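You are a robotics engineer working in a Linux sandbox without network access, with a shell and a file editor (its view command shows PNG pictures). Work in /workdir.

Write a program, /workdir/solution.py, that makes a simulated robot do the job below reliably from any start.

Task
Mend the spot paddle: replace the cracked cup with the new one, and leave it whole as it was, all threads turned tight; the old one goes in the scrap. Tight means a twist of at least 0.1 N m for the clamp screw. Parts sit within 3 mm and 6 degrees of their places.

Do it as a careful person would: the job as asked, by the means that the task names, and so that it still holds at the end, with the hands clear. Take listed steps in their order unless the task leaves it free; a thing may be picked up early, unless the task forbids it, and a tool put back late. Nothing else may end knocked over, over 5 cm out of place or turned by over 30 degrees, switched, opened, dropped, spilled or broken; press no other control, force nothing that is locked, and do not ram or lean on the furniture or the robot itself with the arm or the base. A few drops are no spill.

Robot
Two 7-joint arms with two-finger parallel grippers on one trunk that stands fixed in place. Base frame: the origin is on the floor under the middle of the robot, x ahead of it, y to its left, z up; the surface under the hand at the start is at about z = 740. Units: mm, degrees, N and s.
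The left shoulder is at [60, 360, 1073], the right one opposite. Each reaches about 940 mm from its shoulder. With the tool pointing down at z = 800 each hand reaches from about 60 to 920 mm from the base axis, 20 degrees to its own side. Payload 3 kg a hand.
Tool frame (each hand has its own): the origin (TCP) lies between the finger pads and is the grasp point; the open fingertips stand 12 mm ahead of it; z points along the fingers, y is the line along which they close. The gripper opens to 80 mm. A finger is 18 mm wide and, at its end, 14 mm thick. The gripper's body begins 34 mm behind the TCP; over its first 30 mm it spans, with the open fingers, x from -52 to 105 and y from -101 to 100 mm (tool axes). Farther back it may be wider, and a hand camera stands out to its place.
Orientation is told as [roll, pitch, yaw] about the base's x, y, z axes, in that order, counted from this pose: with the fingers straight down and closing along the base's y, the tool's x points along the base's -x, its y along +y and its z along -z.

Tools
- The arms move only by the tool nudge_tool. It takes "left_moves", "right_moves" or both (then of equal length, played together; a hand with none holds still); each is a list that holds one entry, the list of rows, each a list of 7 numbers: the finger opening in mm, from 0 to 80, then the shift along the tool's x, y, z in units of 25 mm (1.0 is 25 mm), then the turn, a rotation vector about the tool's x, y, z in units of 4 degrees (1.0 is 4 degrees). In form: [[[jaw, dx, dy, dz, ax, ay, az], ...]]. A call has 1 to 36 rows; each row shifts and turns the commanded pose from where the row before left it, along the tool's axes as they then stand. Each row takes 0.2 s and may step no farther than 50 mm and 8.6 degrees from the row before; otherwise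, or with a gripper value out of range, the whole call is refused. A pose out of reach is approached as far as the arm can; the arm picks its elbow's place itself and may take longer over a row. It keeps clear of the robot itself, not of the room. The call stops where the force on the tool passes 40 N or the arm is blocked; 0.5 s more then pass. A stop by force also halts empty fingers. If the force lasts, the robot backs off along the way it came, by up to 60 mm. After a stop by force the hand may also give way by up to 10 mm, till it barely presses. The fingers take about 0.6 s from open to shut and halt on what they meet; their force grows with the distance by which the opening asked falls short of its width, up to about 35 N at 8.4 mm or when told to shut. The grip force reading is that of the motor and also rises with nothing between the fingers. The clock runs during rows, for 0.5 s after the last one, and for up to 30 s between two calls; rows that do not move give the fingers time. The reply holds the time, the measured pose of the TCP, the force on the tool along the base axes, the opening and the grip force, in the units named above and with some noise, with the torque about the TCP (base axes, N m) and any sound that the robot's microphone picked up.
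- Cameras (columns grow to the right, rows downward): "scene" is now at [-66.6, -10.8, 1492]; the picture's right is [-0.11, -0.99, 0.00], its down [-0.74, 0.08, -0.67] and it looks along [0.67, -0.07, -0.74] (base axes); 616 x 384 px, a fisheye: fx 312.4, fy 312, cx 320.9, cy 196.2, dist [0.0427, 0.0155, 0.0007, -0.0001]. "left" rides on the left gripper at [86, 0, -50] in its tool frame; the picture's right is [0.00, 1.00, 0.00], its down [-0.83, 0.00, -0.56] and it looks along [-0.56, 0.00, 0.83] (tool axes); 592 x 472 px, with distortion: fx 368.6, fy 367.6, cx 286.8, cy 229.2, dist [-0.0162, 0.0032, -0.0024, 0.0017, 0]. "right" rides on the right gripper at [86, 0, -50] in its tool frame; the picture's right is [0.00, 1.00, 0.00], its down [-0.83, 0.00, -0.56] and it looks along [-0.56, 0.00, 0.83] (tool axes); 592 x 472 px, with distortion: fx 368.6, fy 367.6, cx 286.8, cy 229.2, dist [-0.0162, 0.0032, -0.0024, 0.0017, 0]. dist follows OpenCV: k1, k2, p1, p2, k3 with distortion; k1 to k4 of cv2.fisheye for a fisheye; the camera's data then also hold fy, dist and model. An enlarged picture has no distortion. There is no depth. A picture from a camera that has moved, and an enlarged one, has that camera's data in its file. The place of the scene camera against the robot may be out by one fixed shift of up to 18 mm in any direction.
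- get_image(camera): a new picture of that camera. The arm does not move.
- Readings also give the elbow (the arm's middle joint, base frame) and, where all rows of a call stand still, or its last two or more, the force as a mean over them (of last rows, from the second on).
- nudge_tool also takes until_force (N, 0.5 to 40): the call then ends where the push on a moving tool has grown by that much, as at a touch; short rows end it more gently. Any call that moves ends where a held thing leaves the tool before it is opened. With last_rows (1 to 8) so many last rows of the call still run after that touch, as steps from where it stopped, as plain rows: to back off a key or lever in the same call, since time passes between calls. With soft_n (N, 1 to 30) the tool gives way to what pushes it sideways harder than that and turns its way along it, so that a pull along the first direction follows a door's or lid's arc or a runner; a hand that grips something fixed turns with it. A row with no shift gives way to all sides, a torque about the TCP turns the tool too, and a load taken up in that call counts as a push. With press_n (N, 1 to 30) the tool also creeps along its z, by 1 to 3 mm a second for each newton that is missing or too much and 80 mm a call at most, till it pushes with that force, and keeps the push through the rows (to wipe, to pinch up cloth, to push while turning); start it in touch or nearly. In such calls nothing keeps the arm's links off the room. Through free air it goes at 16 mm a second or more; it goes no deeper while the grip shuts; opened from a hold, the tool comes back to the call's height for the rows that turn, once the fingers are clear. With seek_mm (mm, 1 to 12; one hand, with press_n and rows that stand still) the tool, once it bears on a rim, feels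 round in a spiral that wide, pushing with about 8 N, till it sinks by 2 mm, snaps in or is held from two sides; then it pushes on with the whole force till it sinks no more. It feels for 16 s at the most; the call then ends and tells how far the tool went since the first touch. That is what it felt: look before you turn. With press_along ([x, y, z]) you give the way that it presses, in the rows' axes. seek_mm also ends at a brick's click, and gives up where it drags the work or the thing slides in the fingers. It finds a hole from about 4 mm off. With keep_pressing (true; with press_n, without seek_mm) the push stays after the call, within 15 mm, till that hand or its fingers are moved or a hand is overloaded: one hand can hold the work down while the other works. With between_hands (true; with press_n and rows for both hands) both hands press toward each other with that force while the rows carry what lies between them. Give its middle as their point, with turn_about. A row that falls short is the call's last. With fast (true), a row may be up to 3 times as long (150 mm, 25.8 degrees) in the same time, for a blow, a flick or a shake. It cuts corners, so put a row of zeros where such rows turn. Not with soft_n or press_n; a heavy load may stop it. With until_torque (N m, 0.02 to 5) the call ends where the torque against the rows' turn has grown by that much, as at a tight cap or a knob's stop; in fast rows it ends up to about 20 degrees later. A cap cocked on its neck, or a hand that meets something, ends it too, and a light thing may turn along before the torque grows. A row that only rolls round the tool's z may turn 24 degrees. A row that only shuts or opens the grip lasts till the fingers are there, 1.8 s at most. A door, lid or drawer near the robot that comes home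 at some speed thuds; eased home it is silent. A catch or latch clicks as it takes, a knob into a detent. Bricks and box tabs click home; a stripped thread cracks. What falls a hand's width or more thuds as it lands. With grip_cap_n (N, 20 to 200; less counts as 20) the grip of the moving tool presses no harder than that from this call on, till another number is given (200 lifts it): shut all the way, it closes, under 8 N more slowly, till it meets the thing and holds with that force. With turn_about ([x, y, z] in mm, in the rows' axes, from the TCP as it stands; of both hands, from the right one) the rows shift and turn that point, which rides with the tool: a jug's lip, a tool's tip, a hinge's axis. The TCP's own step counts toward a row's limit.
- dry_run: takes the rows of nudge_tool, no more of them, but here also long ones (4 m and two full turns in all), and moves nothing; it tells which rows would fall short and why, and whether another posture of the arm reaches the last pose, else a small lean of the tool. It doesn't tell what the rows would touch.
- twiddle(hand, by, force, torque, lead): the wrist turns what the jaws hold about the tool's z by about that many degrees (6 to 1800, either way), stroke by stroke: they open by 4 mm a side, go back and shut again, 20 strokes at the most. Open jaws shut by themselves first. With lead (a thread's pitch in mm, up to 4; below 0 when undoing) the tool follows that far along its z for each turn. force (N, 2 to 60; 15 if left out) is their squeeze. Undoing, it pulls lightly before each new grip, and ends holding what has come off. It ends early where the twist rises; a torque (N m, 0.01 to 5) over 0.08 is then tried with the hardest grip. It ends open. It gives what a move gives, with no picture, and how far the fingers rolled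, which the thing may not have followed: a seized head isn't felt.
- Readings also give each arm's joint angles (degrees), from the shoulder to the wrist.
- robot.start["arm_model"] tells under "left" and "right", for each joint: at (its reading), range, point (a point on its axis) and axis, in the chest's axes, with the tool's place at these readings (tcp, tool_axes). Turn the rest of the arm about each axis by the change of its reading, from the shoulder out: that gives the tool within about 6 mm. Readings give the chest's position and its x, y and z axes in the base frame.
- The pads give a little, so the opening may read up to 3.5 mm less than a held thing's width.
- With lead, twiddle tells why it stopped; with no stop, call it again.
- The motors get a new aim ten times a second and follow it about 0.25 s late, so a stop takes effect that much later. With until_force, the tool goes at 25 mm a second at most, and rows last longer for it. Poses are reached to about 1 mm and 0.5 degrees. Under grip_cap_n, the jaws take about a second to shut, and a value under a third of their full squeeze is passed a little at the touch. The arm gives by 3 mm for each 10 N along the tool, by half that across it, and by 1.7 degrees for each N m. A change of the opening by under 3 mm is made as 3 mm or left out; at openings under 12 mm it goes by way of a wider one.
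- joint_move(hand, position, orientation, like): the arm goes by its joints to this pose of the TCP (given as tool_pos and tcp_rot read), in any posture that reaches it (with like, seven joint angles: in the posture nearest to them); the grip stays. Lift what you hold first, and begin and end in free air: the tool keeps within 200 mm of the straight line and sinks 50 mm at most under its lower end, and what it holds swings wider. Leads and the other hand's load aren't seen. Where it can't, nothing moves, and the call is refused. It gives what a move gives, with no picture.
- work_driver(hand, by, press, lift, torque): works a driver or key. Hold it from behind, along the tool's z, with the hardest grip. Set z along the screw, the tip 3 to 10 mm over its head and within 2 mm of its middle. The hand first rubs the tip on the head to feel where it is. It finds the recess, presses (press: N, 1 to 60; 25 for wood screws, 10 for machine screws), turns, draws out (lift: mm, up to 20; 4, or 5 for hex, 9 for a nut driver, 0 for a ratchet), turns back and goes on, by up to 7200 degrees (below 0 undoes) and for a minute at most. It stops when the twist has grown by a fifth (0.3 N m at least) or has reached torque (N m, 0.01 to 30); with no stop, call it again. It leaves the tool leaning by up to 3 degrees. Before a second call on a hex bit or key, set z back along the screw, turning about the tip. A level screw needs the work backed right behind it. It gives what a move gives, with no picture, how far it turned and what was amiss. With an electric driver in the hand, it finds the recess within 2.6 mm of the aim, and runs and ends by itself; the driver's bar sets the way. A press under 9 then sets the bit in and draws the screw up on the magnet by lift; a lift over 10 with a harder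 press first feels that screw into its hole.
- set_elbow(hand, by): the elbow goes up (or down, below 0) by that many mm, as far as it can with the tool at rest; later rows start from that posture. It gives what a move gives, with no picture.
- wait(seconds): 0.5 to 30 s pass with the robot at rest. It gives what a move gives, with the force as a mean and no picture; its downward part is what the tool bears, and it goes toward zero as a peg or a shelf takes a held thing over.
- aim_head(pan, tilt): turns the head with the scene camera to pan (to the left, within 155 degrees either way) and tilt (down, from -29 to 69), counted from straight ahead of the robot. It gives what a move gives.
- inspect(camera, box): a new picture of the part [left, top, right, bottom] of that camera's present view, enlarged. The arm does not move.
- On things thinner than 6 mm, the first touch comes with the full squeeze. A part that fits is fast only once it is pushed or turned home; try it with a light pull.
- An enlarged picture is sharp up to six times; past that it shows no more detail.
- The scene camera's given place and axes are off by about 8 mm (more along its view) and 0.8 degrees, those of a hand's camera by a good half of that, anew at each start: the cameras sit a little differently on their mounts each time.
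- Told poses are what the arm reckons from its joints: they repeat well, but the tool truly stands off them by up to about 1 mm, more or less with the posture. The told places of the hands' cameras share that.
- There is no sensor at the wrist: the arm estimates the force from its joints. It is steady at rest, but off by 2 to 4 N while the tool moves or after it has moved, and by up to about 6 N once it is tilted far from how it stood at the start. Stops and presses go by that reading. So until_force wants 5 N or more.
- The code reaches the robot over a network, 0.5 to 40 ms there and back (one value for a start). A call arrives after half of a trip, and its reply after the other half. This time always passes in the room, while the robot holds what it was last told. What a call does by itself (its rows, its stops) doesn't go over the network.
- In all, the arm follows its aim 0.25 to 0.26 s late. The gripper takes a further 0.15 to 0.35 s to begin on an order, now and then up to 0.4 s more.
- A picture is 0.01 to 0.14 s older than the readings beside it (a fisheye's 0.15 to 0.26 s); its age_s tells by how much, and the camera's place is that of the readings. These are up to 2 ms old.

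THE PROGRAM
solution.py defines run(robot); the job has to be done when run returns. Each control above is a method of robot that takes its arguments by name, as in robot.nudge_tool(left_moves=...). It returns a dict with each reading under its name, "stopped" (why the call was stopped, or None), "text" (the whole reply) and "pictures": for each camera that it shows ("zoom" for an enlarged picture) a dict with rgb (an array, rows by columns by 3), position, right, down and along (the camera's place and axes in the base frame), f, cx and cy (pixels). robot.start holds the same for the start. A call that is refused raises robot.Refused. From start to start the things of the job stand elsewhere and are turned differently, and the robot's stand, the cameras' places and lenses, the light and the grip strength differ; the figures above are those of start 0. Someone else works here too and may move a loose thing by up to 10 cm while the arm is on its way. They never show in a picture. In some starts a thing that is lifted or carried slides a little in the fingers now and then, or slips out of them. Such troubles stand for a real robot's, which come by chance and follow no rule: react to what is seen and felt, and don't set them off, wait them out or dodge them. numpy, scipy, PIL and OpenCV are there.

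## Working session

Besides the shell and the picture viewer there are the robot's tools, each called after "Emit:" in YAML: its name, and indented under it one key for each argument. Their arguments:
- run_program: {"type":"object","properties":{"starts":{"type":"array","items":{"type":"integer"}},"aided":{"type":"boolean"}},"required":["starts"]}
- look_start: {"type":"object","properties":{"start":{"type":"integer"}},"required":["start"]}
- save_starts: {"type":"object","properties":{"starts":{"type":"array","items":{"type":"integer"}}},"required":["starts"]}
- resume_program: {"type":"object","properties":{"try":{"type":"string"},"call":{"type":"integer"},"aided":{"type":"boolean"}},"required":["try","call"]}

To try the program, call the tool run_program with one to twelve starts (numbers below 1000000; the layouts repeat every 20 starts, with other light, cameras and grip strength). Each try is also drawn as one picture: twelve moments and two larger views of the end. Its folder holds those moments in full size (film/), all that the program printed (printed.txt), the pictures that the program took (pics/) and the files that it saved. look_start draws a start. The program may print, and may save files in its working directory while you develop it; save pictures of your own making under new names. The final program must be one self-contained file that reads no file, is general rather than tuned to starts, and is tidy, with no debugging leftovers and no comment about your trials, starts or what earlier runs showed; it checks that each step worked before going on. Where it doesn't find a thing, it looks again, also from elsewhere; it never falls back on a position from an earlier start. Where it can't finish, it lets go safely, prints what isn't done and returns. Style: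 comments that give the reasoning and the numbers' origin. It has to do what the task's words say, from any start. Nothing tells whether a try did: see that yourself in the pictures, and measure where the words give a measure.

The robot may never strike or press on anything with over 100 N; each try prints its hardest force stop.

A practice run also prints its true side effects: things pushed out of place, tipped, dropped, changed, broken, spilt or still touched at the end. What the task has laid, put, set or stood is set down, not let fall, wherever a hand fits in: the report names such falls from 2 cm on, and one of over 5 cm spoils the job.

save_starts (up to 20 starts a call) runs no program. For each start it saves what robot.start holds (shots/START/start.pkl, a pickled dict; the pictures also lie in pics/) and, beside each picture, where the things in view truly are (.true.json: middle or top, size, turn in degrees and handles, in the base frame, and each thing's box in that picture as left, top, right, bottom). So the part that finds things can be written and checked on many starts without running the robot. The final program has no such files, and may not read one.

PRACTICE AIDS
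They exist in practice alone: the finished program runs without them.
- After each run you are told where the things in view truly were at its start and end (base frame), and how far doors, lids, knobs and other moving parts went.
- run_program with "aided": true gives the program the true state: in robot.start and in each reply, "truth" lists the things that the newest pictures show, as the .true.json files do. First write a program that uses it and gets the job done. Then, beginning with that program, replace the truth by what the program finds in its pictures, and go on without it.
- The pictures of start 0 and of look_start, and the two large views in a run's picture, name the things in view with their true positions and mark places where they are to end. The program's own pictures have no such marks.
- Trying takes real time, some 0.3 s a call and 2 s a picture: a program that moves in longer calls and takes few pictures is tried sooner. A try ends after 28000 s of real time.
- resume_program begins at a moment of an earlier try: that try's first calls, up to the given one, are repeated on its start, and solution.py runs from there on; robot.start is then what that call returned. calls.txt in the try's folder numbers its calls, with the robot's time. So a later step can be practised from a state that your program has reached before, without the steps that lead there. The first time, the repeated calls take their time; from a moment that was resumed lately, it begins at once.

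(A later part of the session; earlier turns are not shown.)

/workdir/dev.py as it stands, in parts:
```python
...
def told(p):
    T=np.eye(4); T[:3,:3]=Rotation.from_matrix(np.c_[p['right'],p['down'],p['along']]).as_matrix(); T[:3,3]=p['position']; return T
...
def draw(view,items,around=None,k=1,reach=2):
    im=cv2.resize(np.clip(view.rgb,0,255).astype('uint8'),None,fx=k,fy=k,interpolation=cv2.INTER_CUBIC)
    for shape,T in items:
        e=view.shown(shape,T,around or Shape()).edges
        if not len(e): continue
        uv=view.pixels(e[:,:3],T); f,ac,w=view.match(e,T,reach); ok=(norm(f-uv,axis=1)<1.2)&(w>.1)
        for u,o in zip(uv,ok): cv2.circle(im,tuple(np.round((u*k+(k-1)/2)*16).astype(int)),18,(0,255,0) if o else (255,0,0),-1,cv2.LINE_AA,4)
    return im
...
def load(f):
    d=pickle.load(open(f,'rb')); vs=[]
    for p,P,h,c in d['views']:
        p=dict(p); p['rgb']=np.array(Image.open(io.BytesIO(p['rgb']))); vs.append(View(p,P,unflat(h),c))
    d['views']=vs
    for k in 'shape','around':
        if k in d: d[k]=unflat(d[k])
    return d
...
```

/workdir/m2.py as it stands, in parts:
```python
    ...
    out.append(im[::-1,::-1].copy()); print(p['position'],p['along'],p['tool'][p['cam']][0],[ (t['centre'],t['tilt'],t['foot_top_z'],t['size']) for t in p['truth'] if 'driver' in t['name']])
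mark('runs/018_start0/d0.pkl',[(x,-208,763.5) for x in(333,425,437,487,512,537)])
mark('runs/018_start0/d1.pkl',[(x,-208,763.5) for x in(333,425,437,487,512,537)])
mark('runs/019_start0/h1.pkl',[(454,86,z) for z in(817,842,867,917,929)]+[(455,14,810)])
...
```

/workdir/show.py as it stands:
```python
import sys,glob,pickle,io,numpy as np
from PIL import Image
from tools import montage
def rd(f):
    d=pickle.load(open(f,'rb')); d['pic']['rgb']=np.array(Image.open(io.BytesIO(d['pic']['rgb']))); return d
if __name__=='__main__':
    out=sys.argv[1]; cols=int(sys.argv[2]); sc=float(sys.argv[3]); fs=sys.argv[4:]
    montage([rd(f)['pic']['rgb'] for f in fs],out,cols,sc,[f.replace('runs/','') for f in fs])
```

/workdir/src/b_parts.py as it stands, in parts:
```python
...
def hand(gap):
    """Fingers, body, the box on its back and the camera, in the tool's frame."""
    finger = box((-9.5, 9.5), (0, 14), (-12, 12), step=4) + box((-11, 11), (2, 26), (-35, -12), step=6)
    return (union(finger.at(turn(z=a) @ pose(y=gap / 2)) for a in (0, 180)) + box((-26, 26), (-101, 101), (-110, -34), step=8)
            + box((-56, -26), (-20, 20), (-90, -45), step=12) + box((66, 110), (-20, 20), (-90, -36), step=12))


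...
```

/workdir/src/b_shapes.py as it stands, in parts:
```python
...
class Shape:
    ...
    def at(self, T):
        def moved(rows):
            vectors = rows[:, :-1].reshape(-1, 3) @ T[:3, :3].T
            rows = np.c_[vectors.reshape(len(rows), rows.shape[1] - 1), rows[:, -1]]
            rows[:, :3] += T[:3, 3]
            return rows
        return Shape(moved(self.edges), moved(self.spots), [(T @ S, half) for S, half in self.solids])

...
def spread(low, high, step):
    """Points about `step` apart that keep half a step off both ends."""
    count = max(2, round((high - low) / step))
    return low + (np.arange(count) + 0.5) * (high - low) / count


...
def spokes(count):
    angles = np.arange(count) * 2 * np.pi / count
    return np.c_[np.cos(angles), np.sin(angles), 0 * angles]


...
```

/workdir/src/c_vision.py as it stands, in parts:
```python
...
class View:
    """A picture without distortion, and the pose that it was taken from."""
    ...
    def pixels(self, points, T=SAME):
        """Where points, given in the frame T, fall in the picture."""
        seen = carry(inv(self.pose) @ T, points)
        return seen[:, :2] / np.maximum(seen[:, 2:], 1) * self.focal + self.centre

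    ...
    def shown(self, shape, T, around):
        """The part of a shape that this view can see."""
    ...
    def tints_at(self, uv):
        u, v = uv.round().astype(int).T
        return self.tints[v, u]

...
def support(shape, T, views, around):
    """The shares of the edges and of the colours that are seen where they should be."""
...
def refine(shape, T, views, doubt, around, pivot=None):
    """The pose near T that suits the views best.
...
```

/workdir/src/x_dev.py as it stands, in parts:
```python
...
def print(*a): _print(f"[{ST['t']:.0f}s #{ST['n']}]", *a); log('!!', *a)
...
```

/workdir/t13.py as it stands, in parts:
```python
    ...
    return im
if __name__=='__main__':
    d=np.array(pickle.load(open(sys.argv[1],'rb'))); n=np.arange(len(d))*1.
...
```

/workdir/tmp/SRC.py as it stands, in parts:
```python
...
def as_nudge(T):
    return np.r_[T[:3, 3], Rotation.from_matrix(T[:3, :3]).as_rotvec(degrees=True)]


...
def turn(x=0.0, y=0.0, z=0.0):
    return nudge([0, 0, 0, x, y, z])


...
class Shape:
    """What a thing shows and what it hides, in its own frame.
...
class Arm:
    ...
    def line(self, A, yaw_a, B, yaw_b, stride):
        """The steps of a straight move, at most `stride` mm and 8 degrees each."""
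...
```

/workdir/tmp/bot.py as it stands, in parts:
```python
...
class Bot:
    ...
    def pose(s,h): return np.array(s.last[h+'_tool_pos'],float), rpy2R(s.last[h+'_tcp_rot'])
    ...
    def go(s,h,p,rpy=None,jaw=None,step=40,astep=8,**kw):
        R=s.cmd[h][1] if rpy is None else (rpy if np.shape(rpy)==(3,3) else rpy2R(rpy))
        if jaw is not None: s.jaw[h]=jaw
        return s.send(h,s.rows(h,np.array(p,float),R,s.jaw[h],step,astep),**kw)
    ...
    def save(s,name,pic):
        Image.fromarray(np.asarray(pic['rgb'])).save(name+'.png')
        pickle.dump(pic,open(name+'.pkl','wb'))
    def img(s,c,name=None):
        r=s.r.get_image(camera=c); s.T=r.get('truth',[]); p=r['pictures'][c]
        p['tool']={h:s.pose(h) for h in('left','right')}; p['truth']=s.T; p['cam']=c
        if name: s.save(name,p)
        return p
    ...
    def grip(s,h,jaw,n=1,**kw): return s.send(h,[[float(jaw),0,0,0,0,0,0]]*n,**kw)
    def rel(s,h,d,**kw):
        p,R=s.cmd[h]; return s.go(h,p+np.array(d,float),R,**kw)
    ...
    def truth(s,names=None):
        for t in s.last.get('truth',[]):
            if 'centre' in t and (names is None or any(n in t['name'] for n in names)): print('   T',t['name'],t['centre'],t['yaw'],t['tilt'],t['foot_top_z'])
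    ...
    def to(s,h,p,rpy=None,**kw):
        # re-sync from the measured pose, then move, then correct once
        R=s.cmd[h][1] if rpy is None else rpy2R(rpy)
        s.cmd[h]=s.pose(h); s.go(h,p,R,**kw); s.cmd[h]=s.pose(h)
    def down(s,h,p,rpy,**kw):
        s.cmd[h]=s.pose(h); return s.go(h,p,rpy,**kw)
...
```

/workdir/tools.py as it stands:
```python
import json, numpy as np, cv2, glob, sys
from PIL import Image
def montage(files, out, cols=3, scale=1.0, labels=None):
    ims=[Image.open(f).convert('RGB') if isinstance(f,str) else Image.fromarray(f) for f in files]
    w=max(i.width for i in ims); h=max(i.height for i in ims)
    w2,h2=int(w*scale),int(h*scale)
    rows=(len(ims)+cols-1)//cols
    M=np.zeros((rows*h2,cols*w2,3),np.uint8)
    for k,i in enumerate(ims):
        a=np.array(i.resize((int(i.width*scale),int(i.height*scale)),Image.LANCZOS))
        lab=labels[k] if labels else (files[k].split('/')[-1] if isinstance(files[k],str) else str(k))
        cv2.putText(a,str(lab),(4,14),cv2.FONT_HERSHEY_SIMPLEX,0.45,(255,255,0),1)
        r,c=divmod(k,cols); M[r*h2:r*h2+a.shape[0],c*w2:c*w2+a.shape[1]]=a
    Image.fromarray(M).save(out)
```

View /workdir/tmp/m.png

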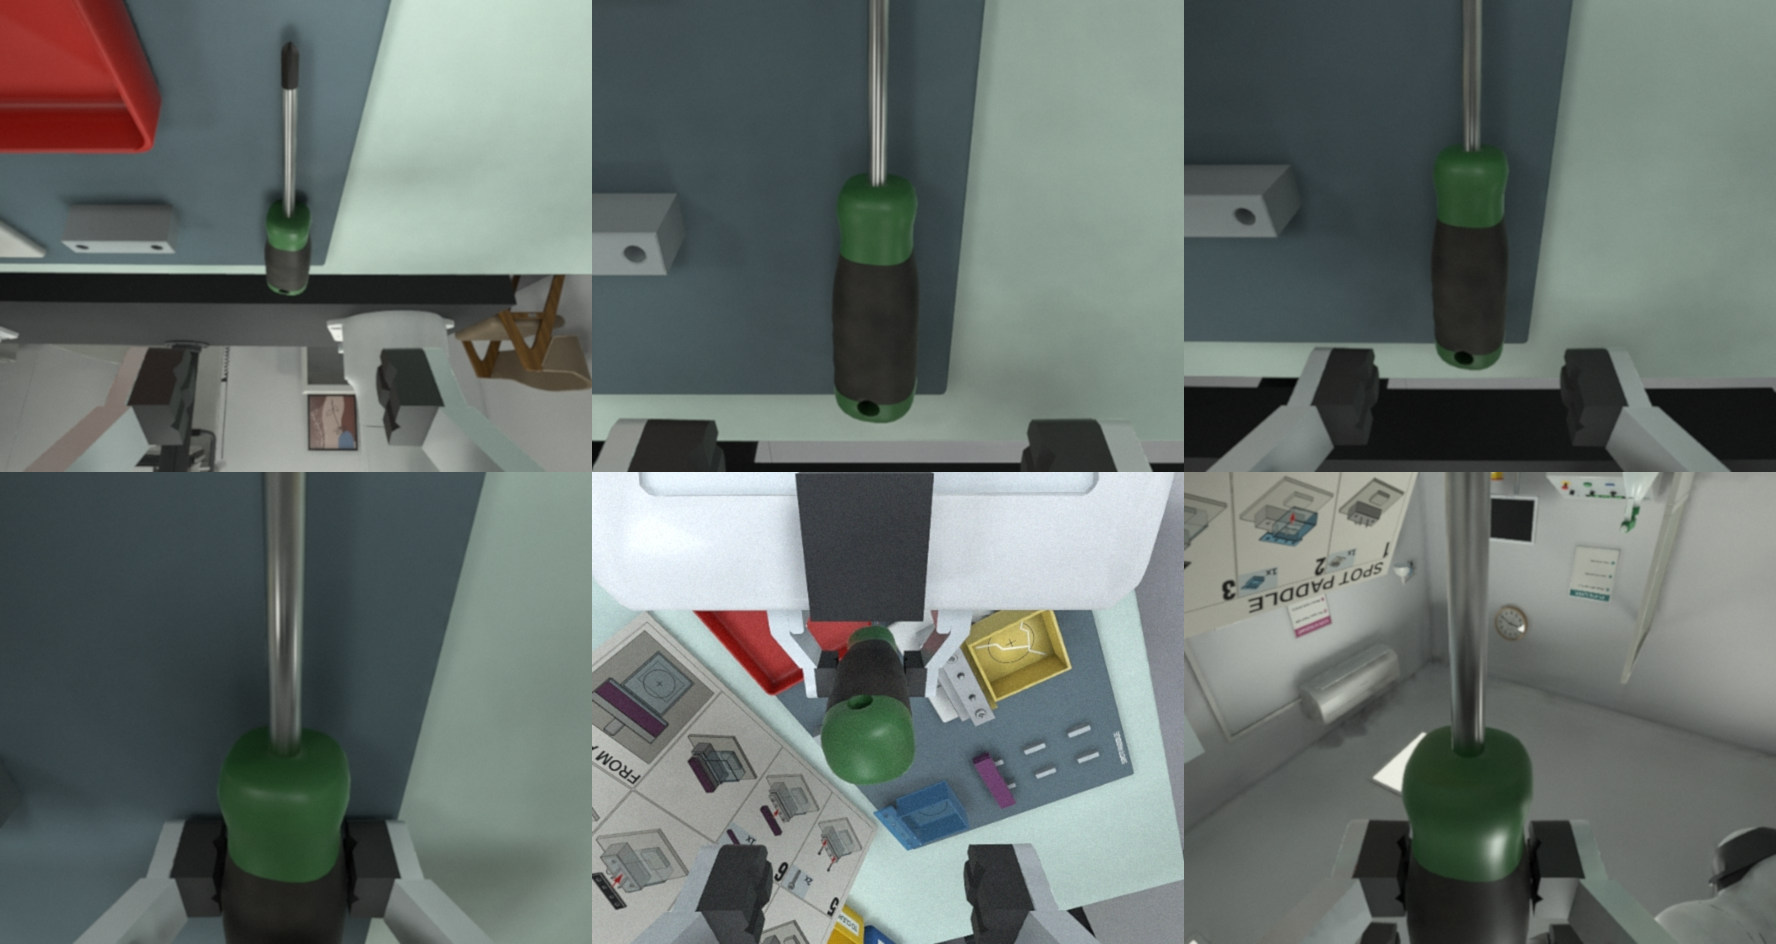

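```bash
cd /workdir && tail -32 runs/018_start0/calls.txt | tr '\n' ';'; cat tmp/bot.py > solution.py && cat >> solution.py <<'E'
def run(robot):
    b=Bot(robot); h='right'; b.jaw[h]=50
    def tr(): b.truth(['driver'])
    b.to(h,[356,-208,830],[0,0,180]); b.img(h,'a'); b.down(h,[356,-208,780],[0,0,180],step=10); b.down(h,[356,-208,763],[0,0,180],step=3); b.grip(h,0); b.img(h,'b'); tr()
    for k in range(2): b.rel(h,[0,0,40],step=5); tr()
    b.rel(h,[0,0,60],step=10); tr(); b.img(h,'c')
    b.go(h,[500,-110,920],[0,0,90],step=15); b.go(h,[583,-107.5,900],[0,0,0],step=15); tr()
    tip=np.array([485-61.5+1,-107.5,758]); L=181
    def P(e,dx=0): return tip+L*np.array([np.cos(np.radians(e)),0,np.sin(np.radians(e))])+[dx,0,0]
    b.go(h,P(30,6)+[0,0,40],[0,-30,0],step=10); tr(); b.img(h,'d'); b.img('scene','s'); b.go(h,P(30,6),[0,-30,0],step=5); tr()
    for e in range(30,91,6):
        b.go(h,P(e,3*(e-30)/60),[0,-30+(e-30)/2,0],step=6); tr()
    b.rel(h,[5,0,0]); tr(); b.img(h,'e'); b.rel(h,[0,0,80],step=10); tr(); b.img(h,'f'); b.img('scene','s2')
    for y in (45,90,135,180): b.go(h,b.cmd[h][0],[0,0,y]); b.img(h,f'g{y}')
    tip=np.array([537,-208,748.]); 
    b.go(h,[500,-208,1000],[0,0,180],step=15)
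    def Q(e): return tip+L*np.array([-np.cos(np.radians(e)),0,np.sin(np.radians(e))])
    b.go(h,Q(65)+[0,0,20],[0,25,180],step=10); tr()
    for e in range(65,4,-10):
        b.go(h,Q(e)+[0,0,2],[0,25*(e-5)/60,180],step=6); tr()
    b.grip(h,50); tr(); b.rel(h,[0,0,60]); b.img(h,'z'); tr()
E
```

```text
35 40.9 s inspect;36 44.0 s nudge_tool;37 44.0 s get_image;38 44.2 s inspect;39 45.1 s nudge_tool;40 47.2 s nudge_tool;41 48.6 s nudge_tool;42 49.5 s nudge_tool;43 49.5 s get_image;44 49.7 s inspect;45 51.3 s nudge_tool;46 52.2 s nudge_tool;47 52.3 s get_image;48 52.5 s inspect;49 53.7 s nudge_tool;50 53.7 s get_image;51 55.6 s nudge_tool;52 57.4 s nudge_tool;53 57.4 s get_image;54 59.2 s nudge_tool;55 59.2 s get_image;56 62.8 s nudge_tool;57 64.9 s nudge_tool;58 67.1 s nudge_tool;59 70.1 s nudge_tool;60 70.1 s get_image;61 73.5 s nudge_tool;62 73.6 s get_image;63 76.7 s nudge_tool;64 76.7 s get_image;65 76.9 s get_image;66 77.0 s get_image;
```

Emit:
resume_program:
  try: "018_start0"
  call: 50
  aided: true

```text
start 0: the program ran to its end; ended at 121 s after 52 calls; force stops 0; side effects: none; picture: runs/037_start0/film.png
truly, at the start (base frame, mm): new cup middle [595.0, 250.0, 765.0], turned -90.0 degrees; clamp bar middle [455.0, 50.0, 801.0], turned -90.0 degrees; screw cover middle [455.0, 50.0, 813.0], turned -90.0 degrees; cracked cup middle [414.0, 50.0, 783.0], turned -90.0 degrees; scrap top [575.0, -90.0, 752.0], turned -90.0 degrees; red scrap tray middle [575.0, -90.0, 760.0], turned -90.0 degrees; cross screwdriver middle [435.0, -208.0, 763.0], turned 0.0 degrees; spot paddle leaflet middle [786.0, 60.0, 873.0], turned -86.0 degrees; spot paddle board middle [485.0, 50.0, 756.0], turned -90.0 degrees; paddle carrier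 middle [427.0, 50.0, 780.0], turned -90.0 degrees; grey sorting bin middle [950.0, -345.0, 767.0], turned -90.0 degrees
truly, at the end (base frame, mm): new cup middle [594.0, 250.0, 765.0], turned -90.0 degrees; clamp bar middle [455.0, 50.0, 801.0], turned -90.0 degrees; screw cover middle [483.0, 239.0, 762.0], turned -90.0 degrees; cracked cup middle [415.0, 50.0, 783.0], turned -90.0 degrees; scrap top [575.0, -90.0, 752.0], turned -90.0 degrees; cross screwdriver middle [437.0, -205.0, 763.0], turned -1.0 degrees; red scrap tray middle [575.0, -90.0, 760.0], turned -90.0 degrees; paddle carrier middle [427.0, 50.0, 780.0], turned -90.0 degrees; spot paddle board middle [485.0, 50.0, 756.0], turned -90.0 degrees
1.0, -0.5, -1.6] T [0.12, -0.06, -0.23] gap 31.5 31.6  
r 98.4 [432.0, -106.3, 1018.6] [-0.1, 0.1, 89.9] e [-0.5  1.2 -0.4] F [-0.2, 0.9, -2.1] T [-0.01, -0.04, -0.03] gap 31.5 31.3  
r 100.3 [432.5, -106.2, 1019.0] [0.2, 0.3, 135.0] e [0.  1.3 0. ] F [-0.3, -0.4, -1.4] T [0.09, 0.1, -0.06] gap 31.5 31.2  
r 102.3 [432.1, -106.3, 1019.1] [0.2, -0.1, -180.0] e [-0.4  1.2  0.1] F [-1.2, 0.7, -1.5] T [0.05, 0.04, 0.03] gap 31.5 31.4  
r 104.8 [500.2, -207.6, 1000.1] [0.2, -0.1, 180.0] e [0.2 0.4 0.1] F [1.0, 0.1, -0.5] T [-0.13, 0.4, -0.06] gap 31.5 31.3  
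r 107.0 [460.2, -207.8, 933.0] [0.3, 24.9, -179.9] e [-0.3  0.2  1. ] F [0.4, 0.6, 1.7] T [-0.02, 0.32, 0.05] gap 31.5 31.4  
   T cross screwdriver [500.0, -209.0, 868.0] -2.0 64 [769.0, 968.0]
r 108.1 [460.3, -207.1, 914.6] [0.3, 24.9, -179.8] e [-0.2  0.9  0.6] F [0.9, 0.1, 2.2] T [0.06, 0.44, 0.06] gap 31.5 31.4  
   T cross screwdriver [500.0, -208.0, 850.0] -2.0 64 [750.0, 950.0]
r 109.8 [433.2, -207.2, 901.9] [0.3, 22.0, -180.0] e [0.  0.8 3.6] F [-3.5, -0.2, 10.8] T [-0.02, -0.1, 0.01] gap 31.5 31.6  
   T cross screwdriver [479.0, -208.0, 841.0] -1.0 59 [744.0, 937.0]
r 111.7 [408.3, -207.6, 880.0] [0.2, 17.4, -179.8] e [-0.7  0.4  2. ] F [-2.7, -0.5, 8.7] T [0.09, -0.01, -0.01] gap 31.7 32.6  
   T cross screwdriver [465.0, -208.0, 829.0] -1.0 47 [743.0, 915.0]
r 113.4 [388.6, -207.3, 856.2] [0.4, 13.3, -179.6] e [-0.1  0.7  2.4] F [-2.3, 1.0, 5.5] T [0.02, -0.29, 0.02] gap 31.7 32.3  
   T cross screwdriver [454.0, -208.0, 815.0] -1.0 36 [742.0, 888.0]
r 115.2 [373.1, -207.9, 827.5] [0.0, 9.2, -179.9] e [0.1 0.1 1. ] F [-1.4, 0.2, 2.6] T [-0.02, -0.25, -0.16] gap 31.7 31.9  
   T cross screwdriver [445.0, -208.0, 799.0] 0.0 26 [742.0, 857.0]
r 117.0 [362.7, -207.8, 797.5] [0.4, 5.0, -179.9] e [0.5 0.2 0.7] F [0.6, 0.7, 2.4] T [-0.08, -0.11, -0.09] gap 31.9 32.8  
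   T cross screwdriver [440.0, -208.0, 782.0] 0.0 16 [742.0, 822.0]
r 118.7 [357.0, -208.0, 767.1] [0.3, 0.9, -179.9] e [0.3 0.  1.3] F [-0.2, 1.1, 1.6] T [-0.2, -0.11, 0.07] gap 31.9 32.3  
   T cross screwdriver [437.0, -208.0, 764.0] 0.0 11 [742.0, 787.0]
r 119.8 [357.0, -208.0, 765.9] [0.2, 0.4, -179.9] e [0.3 0.  0.1] F [-0.05, 1.48, 0.95] T [-0.31, 0.05, 0.07] gap 49.8 0.1  
   T cross screwdriver [437.0, -205.0, 763.0] -1.0 0 [748.0, 779.0]
r 121.1 [356.3, -207.3, 826.1] [0.4, 0.5, -179.9] e [-0.4  0.7  0.3] F [-0.4, 0.2, -0.7] T [0.08, 0.2, -0.02] gap 49.8 0.2  
   T cross screwdriver [437.0, -205.0, 763.0] -1.0 0 [748.0, 779.0]
```

```bash
cd /workdir && head -52 runs/037_start0/printed.txt | cut -c1-150 | sed 's/cross screwdriver//' ; python - <<'E'
from PIL import Image
ims=[Image.open(f'runs/037_start0/{n}.png').convert('RGB') for n in ('a','b','d','s','e','f')]
W=Image.new('RGB',(592*3,944))
for k,i in enumerate(ims): W.paste(i.resize((592,472)),(592*(k%3),472*(k//3)))
W.resize((1480,787)).save('tmp/m.png')
E
```

```text
r 54.9 [356.2, -208.2, 829.7] [-0.1, 0.0, 179.7] e [ 0.2 -0.2 -0.3] F [1.2, -0.3, -0.8] T [0.0, 0.11, -0.08] gap 50.0 0.0  
r 57.0 [355.9, -208.0, 780.0] [-0.2, 0.0, 179.9] e [-0.1  0.   0. ] F [-0.1, -1.0, 0.3] T [0.14, -0.16, 0.03] gap 50.0 0.1  
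r 58.8 [356.0, -207.8, 763.4] [0.2, -0.1, -179.9] e [0.  0.2 0.4] F [-1.2, -0.1, 0.2] T [-0.06, -0.03, -0.01] gap 50.0 0.1  
r 60.4 [356.0, -207.8, 763.4] [0.3, -0.1, -180.0] e [0.  0.2 0.4] F [-1.12, -0.13, 0.33] T [-0.07, -0.02, -0.01] gap 32.5 35.3  
   T  [435.0, -208.0, 763.0] 0.0 0 [748.0, 779.0]
r 62.7 [355.3, -208.3, 803.4] [0.3, -0.2, 180.0] e [-0.7 -0.3  0.4] F [-0.5, 0.6, -1.4] T [-0.01, 0.15, -0.23] gap 32.5 34.9  
   T  [434.0, -209.0, 803.0] 0.0 0 [787.0, 819.0]
r 64.9 [355.9, -208.3, 843.1] [0.4, 0.1, -179.9] e [-0.1 -0.3  0.1] F [0.1, -0.2, -1.8] T [-0.03, 0.22, -0.04] gap 32.5 34.7  
   T  [435.0, -208.0, 843.0] 0.0 0 [828.0, 859.0]
r 66.6 [355.6, -207.5, 903.3] [0.4, 0.0, -179.9] e [-0.4  0.5  0.3] F [-1.2, 0.5, -2.0] T [0.07, -0.02, -0.04] gap 32.5 34.8  
   T  [435.0, -208.0, 903.0] 0.0 0 [888.0, 919.0]
r 69.9 [499.5, -108.9, 919.8] [-0.1, 0.3, 90.4] e [-0.5  1.1 -0.2] F [-1.3, -0.2, -1.4] T [0.07, -0.08, -0.16] gap 32.5 34.7  
r 72.9 [582.3, -106.6, 900.0] [-0.3, -0.2, 0.5] e [-0.7  0.9  0. ] F [-0.7, 0.7, -0.2] T [-0.14, -0.01, -0.06] gap 32.5 35.2  
   T  [503.0, -107.0, 899.0] -180.0 1 [883.0, 916.0]
r 74.4 [586.8, -105.8, 887.9] [0.0, -30.0, 0.4] e [-0.5  1.7 -0.6] F [0.8, 1.0, 1.9] T [-0.01, 0.23, -0.15] gap 32.5 35.1  
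   T  [519.0, -106.0, 848.0] -180.0 30 [783.0, 913.0]
r 77.1 [586.8, -106.7, 848.3] [-0.1, -30.0, 0.4] e [-0.5  0.8 -0.2] F [0.8, 0.0, 2.2] T [-0.09, 0.38, 0.09] gap 32.5 34.7  
   T  [518.0, -107.0, 809.0] -180.0 30 [744.0, 873.0]
r 77.9 [581.0, -106.1, 848.4] [0.0, -30.0, 0.4] e [-0.3  1.4 -0.1] F [-0.9, 0.0, 2.2] T [-0.07, 0.29, 0.07] gap 32.5 34.5  
   T  [513.0, -107.0, 809.0] -180.0 30 [744.0, 873.0]
r 79.2 [570.9, -106.5, 864.7] [0.1, -27.8, -0.2] e [-0.3  1.   0.3] F [3.6, 1.2, 1.2] T [0.04, 0.13, -0.33] gap 32.5 35.0  
   T  [505.0, -107.0, 822.0] -179.0 33 [754.0, 891.0]
r 80.5 [559.2, -106.2, 879.7] [-0.1, -24.2, 0.0] e [-0.4  1.3  0.6] F [4.4, 1.0, 1.3] T [0.11, 0.09, -0.19] gap 32.5 35.6  
   T  [498.0, -109.0, 831.0] -178.0 39 [755.0, 908.0]
r 81.9 [546.8, -106.6, 893.3] [0.4, -21.6, -0.6] e [0.3 0.9 0.8] F [4.7, 2.7, 3.5] T [0.14, 0.08, -0.22] gap 32.7 34.9  
   T  [490.0, -109.0, 839.0] -177.0 45 [756.0, 923.0]
r 83.2 [531.6, -106.7, 904.9] [0.0, -18.5, -0.2] e [-0.5  0.8  0.5] F [3.1, 1.2, 0.4] T [-0.09, 0.15, -0.26] gap 32.7 35.4  
   T  [481.0, -111.0, 845.0] -174.0 51 [755.0, 935.0]
r 84.5 [516.4, -106.0, 914.9] [-0.3, -15.0, 0.3] e [-0.1  1.5  0.1] F [1.4, 1.1, -1.2] T [0.02, 0.03, -0.14] gap 32.5 34.6  
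   T  [472.0, -113.0, 851.0] -171.0 57 [756.0, 947.0]
r 85.9 [499.9, -106.7, 923.0] [-0.2, -12.0, 0.4] e [-0.   0.8 -0.4] F [1.2, 1.0, 0.1] T [0.08, 0.04, -0.12] gap 32.1 33.8  
   T  [462.0, -113.0, 855.0] -169.0 64 [756.0, 955.0]
r 87.2 [481.9, -106.2, 930.3] [-0.2, -9.0, 0.2] e [-0.6  1.3  0.2] F [1.5, -0.2, -0.1] T [-0.06, 0.12, -0.04] gap 31.9 32.1  
   T  [451.0, -111.0, 859.0] -170.0 71 [757.0, 962.0]
r 88.5 [464.2, -107.1, 935.1] [-0.3, -6.4, 0.4] e [-0.3  0.4  0.1] F [2.3, -0.3, 0.5] T [-0.17, -0.03, -0.26] gap 31.7 32.3  
   T  [440.0, -109.0, 862.0] -175.0 77 [758.0, 966.0]
r 89.9 [446.1, -106.1, 937.8] [-0.3, -2.8, 0.1] e [-0.   1.4 -0.2] F [1.0, 0.4, -2.2] T [-0.16, -0.23, -0.05] gap 31.5 32.1  
   T  [430.0, -106.0, 863.0] 179.0 83 [760.0, 967.0]
r 91.2 [427.3, -107.1, 939.4] [0.0, -0.1, 0.1] e [-0.2  0.4  0.4] F [0.9, 0.1, -2.8] T [-0.09, -0.37, 0.05] gap 31.5 31.6  
   T  [419.0, -107.0, 864.0] 150.0 89 [762.0, 967.0]
r 92.0 [432.2, -106.3, 938.8] [-0.1, 0.1, 0.0] e [-0.3  1.2 -0.2] F [-0.5, 0.6, -1.0] T [-0.14, -0.11, 0.02] gap 31.5 31.2  
   T  [423.0, -106.0, 864.0] 157.0 89 [761.0, 966.0]
r 94.4 [431.5, -106.0, 1019.1] [-0.1, 0.0, 0.1] e [-1.   1.5  0.1] F [-0.3, 0.2, -3.2] T [0.05, -0.02, -0.01] gap 31.5 31.0  
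   T  [423.0, -106.0, 944.0] 158.0 89 [841.0, 1046.0]
r 96.5 [431.8, -105.9, 1018.7] [-0.1, 0.2, 45.1] e [-0.7  1.6 -0.3] F [-1.0, -0.5, -1.6] T [0.12, -0.06, -0.23] gap 31.5 31.6  
r 98.4 [432.0, -106.3, 1018.6] [-0.1, 0.1, 89.9] e [-0.5  1.2 -0.4] F [-0.2, 0.9, -2.1] T [-0.01, -0.04, -0.03] gap 31.5 31.3  
r 100.3 [432.5, -106.2, 1019.0] [0.2, 0.3, 135.0] e [0.  1.3 0. ] F [-0.3, -0.4, -1.4] T [0.09, 0.1, -0.06] gap 31.5 31.2  
r 102.3 [432.1, -106.3, 1019.1] [0.2, -0.1, -180.0] e [-0.4  1.2  0.1] F [-1.2, 0.7, -1.5] T [0.05, 0.04, 0.03] gap 31.5 31.4  
r 104.8 [500.2, -207.6, 1000.1] [0.2, -0.1, 180.0] e [0.2 0.4 0.1] F [1.0, 0.1, -0.5] T [-0.13, 0.4, -0.06] gap 31.5 31.3  
r 107.0 [460.2, -207.8, 933.0] [0.3, 24.9, -179.9] e [-0.3  0.2  1. ] F [0.4, 0.6, 1.7] T [-0.02, 0.32, 0.05] gap 31.5 31.4  
   T  [500.0, -209.0, 868.0] -2.0 64 [769.0, 968.0]
r 108.1 [460.3, -207.1, 914.6] [0.3, 24.9, -179.8] e [-0.2  0.9  0.6] F [0.9, 0.1, 2.2] T [0.06, 0.44, 0.06] gap 31.5 31.4  
```

View /workdir/tmp/m.png

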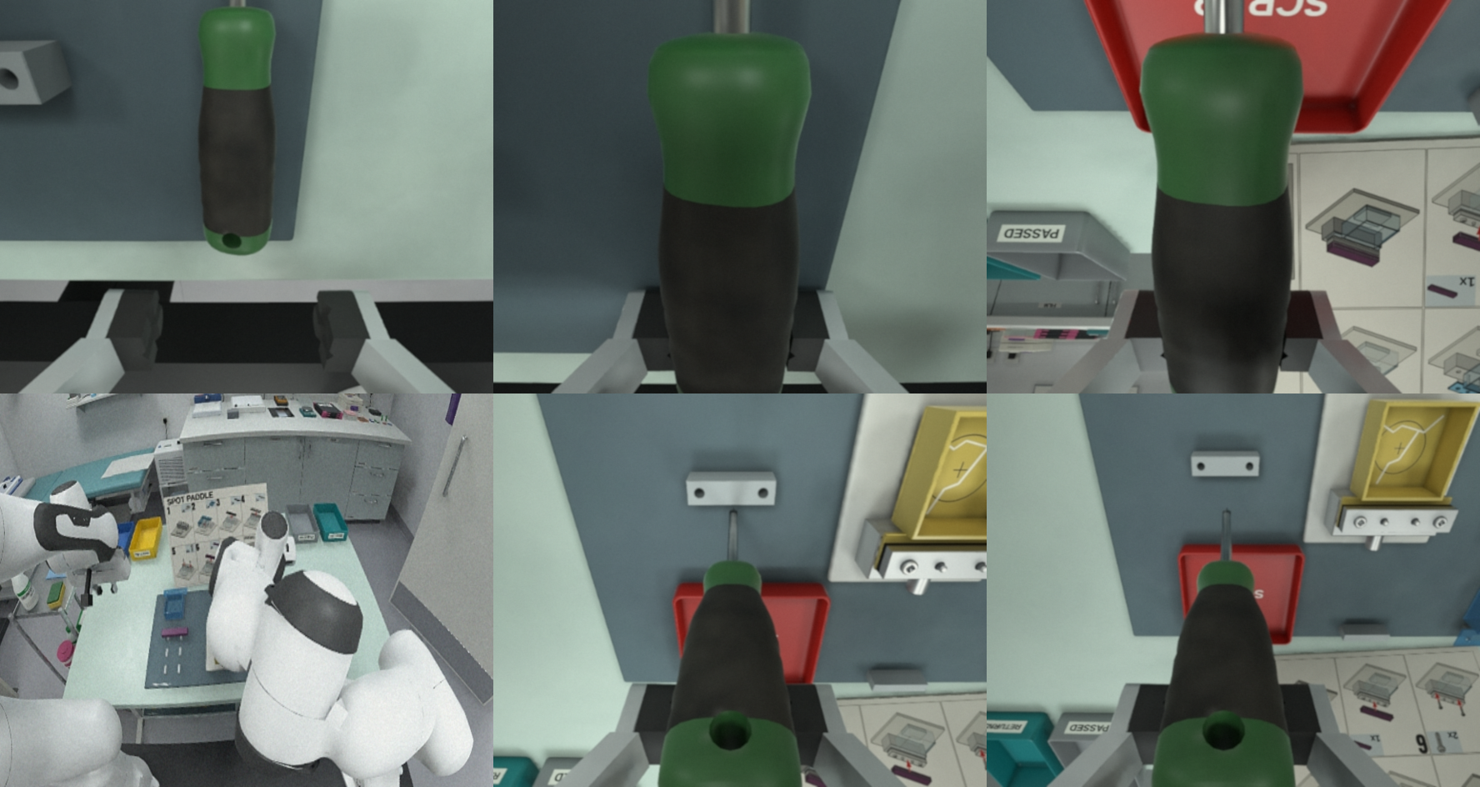

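```bash
cd /workdir && cat > t14.py <<'E'
from dev import *
def ld(f):
    p=pickle.load(open(f,'rb')); return p, View(p,told(p),Shape(),(0,0,0))
if __name__=='__main__':
  rows=[]
  for f in ['018_start0/d0','018_start0/d1','018_start0/d2','037_start0/a','037_start0/b']:
    p,v=ld(f'runs/{f}.pkl'); k=6
    X,Y=np.meshgrid(np.arange(320,550,1/k),np.arange(-186,-230,-1/k)); uv=v.pixels(np.c_[X.ravel(),Y.ravel(),np.full(X.size,763)]).reshape(*X.shape,2).astype('float32')
    im=cv2.remap(v.rgb,uv,None,cv2.INTER_CUBIC); im=(np.clip(im/255,0,1)**.6*255).astype('uint8')
    for x in range(330,550,10): cv2.line(im,((x-320)*k,0),((x-320)*k,14),(255,0,0)); cv2.putText(im,str(x-333),((x-320)*k+2,24),0,.4,(255,0,0))
    for y in (-16,0,16): im[(22+y)*k,::6]=(255,255,0)
    rows.append(im[6:-6])
  Image.fromarray(np.vstack(rows)).save('tmp/m.png')
E
python t14.py
```

```text
(no output)
```

View /workdir/tmp/m.png

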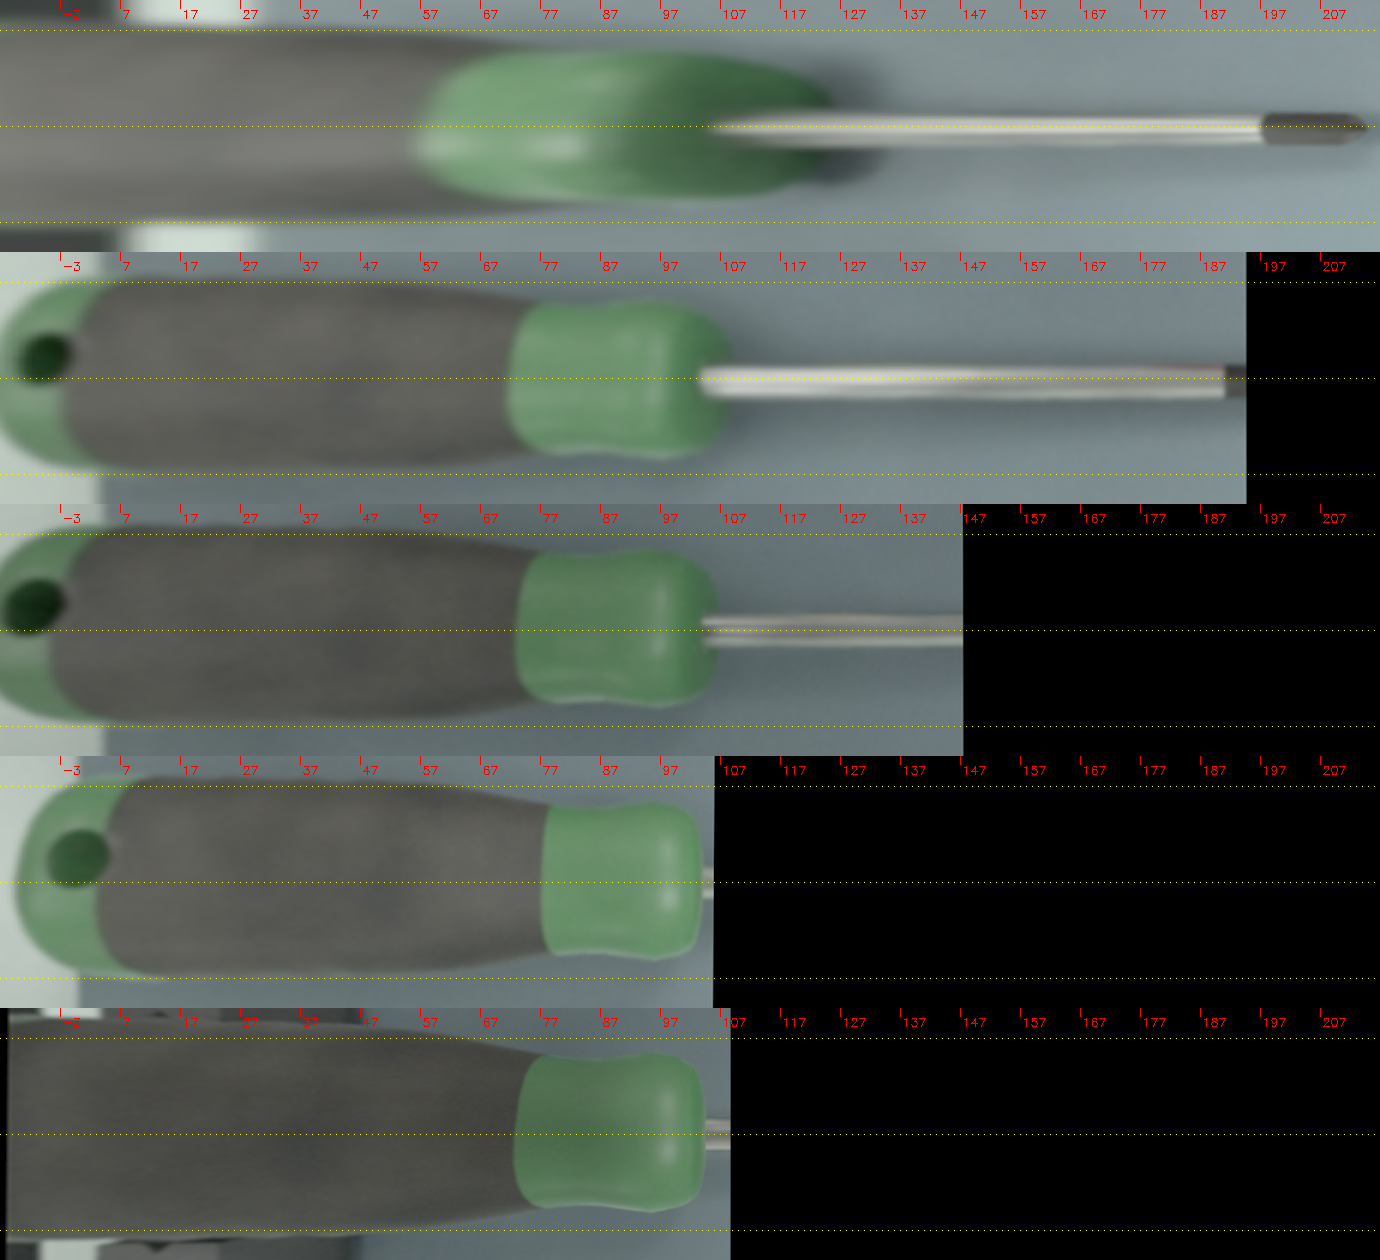

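```bash
cd /workdir && mkdir -p old/v3 && cp src/*.py old/v3/ && cat >> src/b_shapes.py <<'E'


def lathe(profile, step=3.0):
    """A round shape along the x axis, from rows of place, radius, and the colour from there on."""
    along, rays = np.array([1, 0, 0]), np.roll(spokes(24), 1, axis=1)
    edges, spots, solids, before = [], [], [], None
    for (x0, r0, colour), (x1, r1, _) in zip(profile, profile[1:]):
        length = np.hypot(x1 - x0, r1 - r0)
        normals = ((x1 - x0) * rays - (r1 - r0) * along) / length
        for k, ray in enumerate(rays):
            out = (ray + rays[k - 1]) / norm(ray + rays[k - 1])
            first, way = x0 * along + r0 * out, (x1 - x0) * along + (r1 - r0) * out
            edges += [np.r_[first + t * way, way / length, normals[k], normals[k - 1], 1] for t in spread(0, 1, step / length)]
            if before:  # the joint is a line where the colour changes, else only an outline
                edges.append(np.r_[x0 * along + r0 * ray, np.cross(along, ray), before[0][k], normals[k], before[1] == colour])
            if k % 4 == 0 and min(length, r0) > 4:
                spots += [np.r_[first + t * way, normals[k], colour] for t in spread(0, 1, 3 * step / length)]
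        solids.append((pose((x0 + x1) / 2), np.array([x1 - x0 + 1.4, 0.8 * (r0 + r1), 0.8 * (r0 + r1)]) / 2))
        before = normals, colour
    return Shape(edges, spots, solids)
E
cat > t15.py <<'E'
from t14 import *
S.COLOURS=np.r_[S.COLOURS,[(-0.5,-0.5,4.0,.3,.3,.9)]]; G=8
PROF=[(-23,3,G),(-21.5,10,G),(-17.5,14.5,G),(-11,16.2,BLACK),(30,16,BLACK),(43,14.8,BLACK),(56,12.6,G),(64,12.2,G),(73,12.8,G),(78,11.2,G),(80.5,7,G),(81,2.5,STEEL),(167,2.5,BLACK),(176,2.5,BLACK),(181,.6,BLACK)]
D=lathe(PROF); print(len(D.edges),len(D.spots))
ims=[]
for f in ['018_start0/d0','018_start0/d1','018_start0/d2','037_start0/a','037_start0/e','037_start0/g90','020_start0/h1','020_start0/h1z']:
    p,v=ld(f'runs/{f}.pkl'); h=p['cam']; P,R=p['tool'][h]; tool=np.eye(4); tool[:3,:3]=R; tool[:3,3]=P
    T0=pose(356,-208,763) if P[2]<925 or 'd' in f.split('/')[1] else tool@turn(y=-90)@pose(-4 if '037' in f else 2)
    v.hiding=hand(32 if '/d' not in f and '/a' not in f else 50).at(tool)
    T=refine(D,T0,[v],[4,4,2,1.5,1.5,1.5],Shape()); T=refine(D,T,[v],[1,1,1,.5,.5,.5],Shape())
    sh=v.shown(D,T,Shape()); t=v.tints_at(v.pixels(sh.spots[:,:3],T))
    print(f,as_nudge(inv(T0)@T),np.round(support(D,T,[v],Shape()),2),[ (np.median(t[sh.spots[:,6]==c],0),t[sh.spots[:,6]==c].std(0)) for c in (G,BLACK) if (sh.spots[:,6]==c).any()])
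    im=draw(v,[(D,T)],k=2); ims.append(im[:944,380:780])
Image.fromarray(np.vstack([np.hstack(ims[:4]),np.hstack(ims[4:])])).resize((1300,1534)).save('tmp/m.png')
E
python t15.py
```

```text
2088 138
018_start0/d0 [ 5.69  0.31  0.39  0.01  1.3  -0.61] [0.76 0.43] [(array([-0.4 , -0.37,  4.11], dtype=float32), array([0.14, 0.14, 0.42], dtype=float32)), (array([-0.02, -0.07,  4.26], dtype=float32), array([0.08, 0.05, 0.09], dtype=float32))]
018_start0/d1 [ 1.18  0.66 -1.34  0.01 -0.56 -0.61] [0.89 0.76] [(array([-0.46, -0.41,  4.33], dtype=float32), array([0.13, 0.12, 0.24], dtype=float32)), (array([-0.  , -0.09,  3.96], dtype=float32), array([0.08, 0.03, 0.08], dtype=float32))]
018_start0/d2 [ 1.01  1.12 -0.09 -0.02 -0.14 -0.6 ] [0.75 0.9 ] [(array([-0.49, -0.45,  4.03], dtype=float32), array([0.11, 0.11, 0.15], dtype=float32)), (array([-0.  , -0.09,  3.71], dtype=float32), array([0.07, 0.03, 0.09], dtype=float32))]
037_start0/a [ 0.08  1.02  0.94 -0.01  0.33 -0.52] [0.75 0.88] [(array([-0.47, -0.44,  4.32], dtype=float32), array([0.07, 0.08, 0.07], dtype=float32)), (array([-0.01, -0.09,  3.86], dtype=float32), array([0.14, 0.11, 0.15], dtype=float32))]
037_start0/e [-0.41 -0.66 -9.31  0.02 -3.05  0.05] [0.75 0.82] [(array([-0.47, -0.43,  4.19], dtype=float32), array([0.11, 0.16, 0.18], dtype=float32)), (array([-0.04, -0.1 ,  3.73], dtype=float32), array([0.11, 0.07, 0.15], dtype=float32))]
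037_start0/g90 [ 0.24 -1.68 -9.84  0.01 -2.76  0.03] [0.77 0.82] [(array([-0.42, -0.44,  4.15], dtype=float32), array([0.15, 0.13, 0.28], dtype=float32)), (array([-0.03, -0.1 ,  3.73], dtype=float32), array([0.08, 0.08, 0.13], dtype=float32))]
020_start0/h1 [-1.76 -2.97  6.91 -0.01  0.78 -0.15] [0.6  0.84] [(array([-0.45, -0.4 ,  4.35], dtype=float32), array([0.09, 0.1 , 0.13], dtype=float32)), (array([-0.02, -0.04,  3.84], dtype=float32), array([0.06, 0.06, 0.07], dtype=float32))]
020_start0/h1z [-0.45 -2.87  2.64 -0.01 -0.79 -0.09] [0.76 1.  ] []
```

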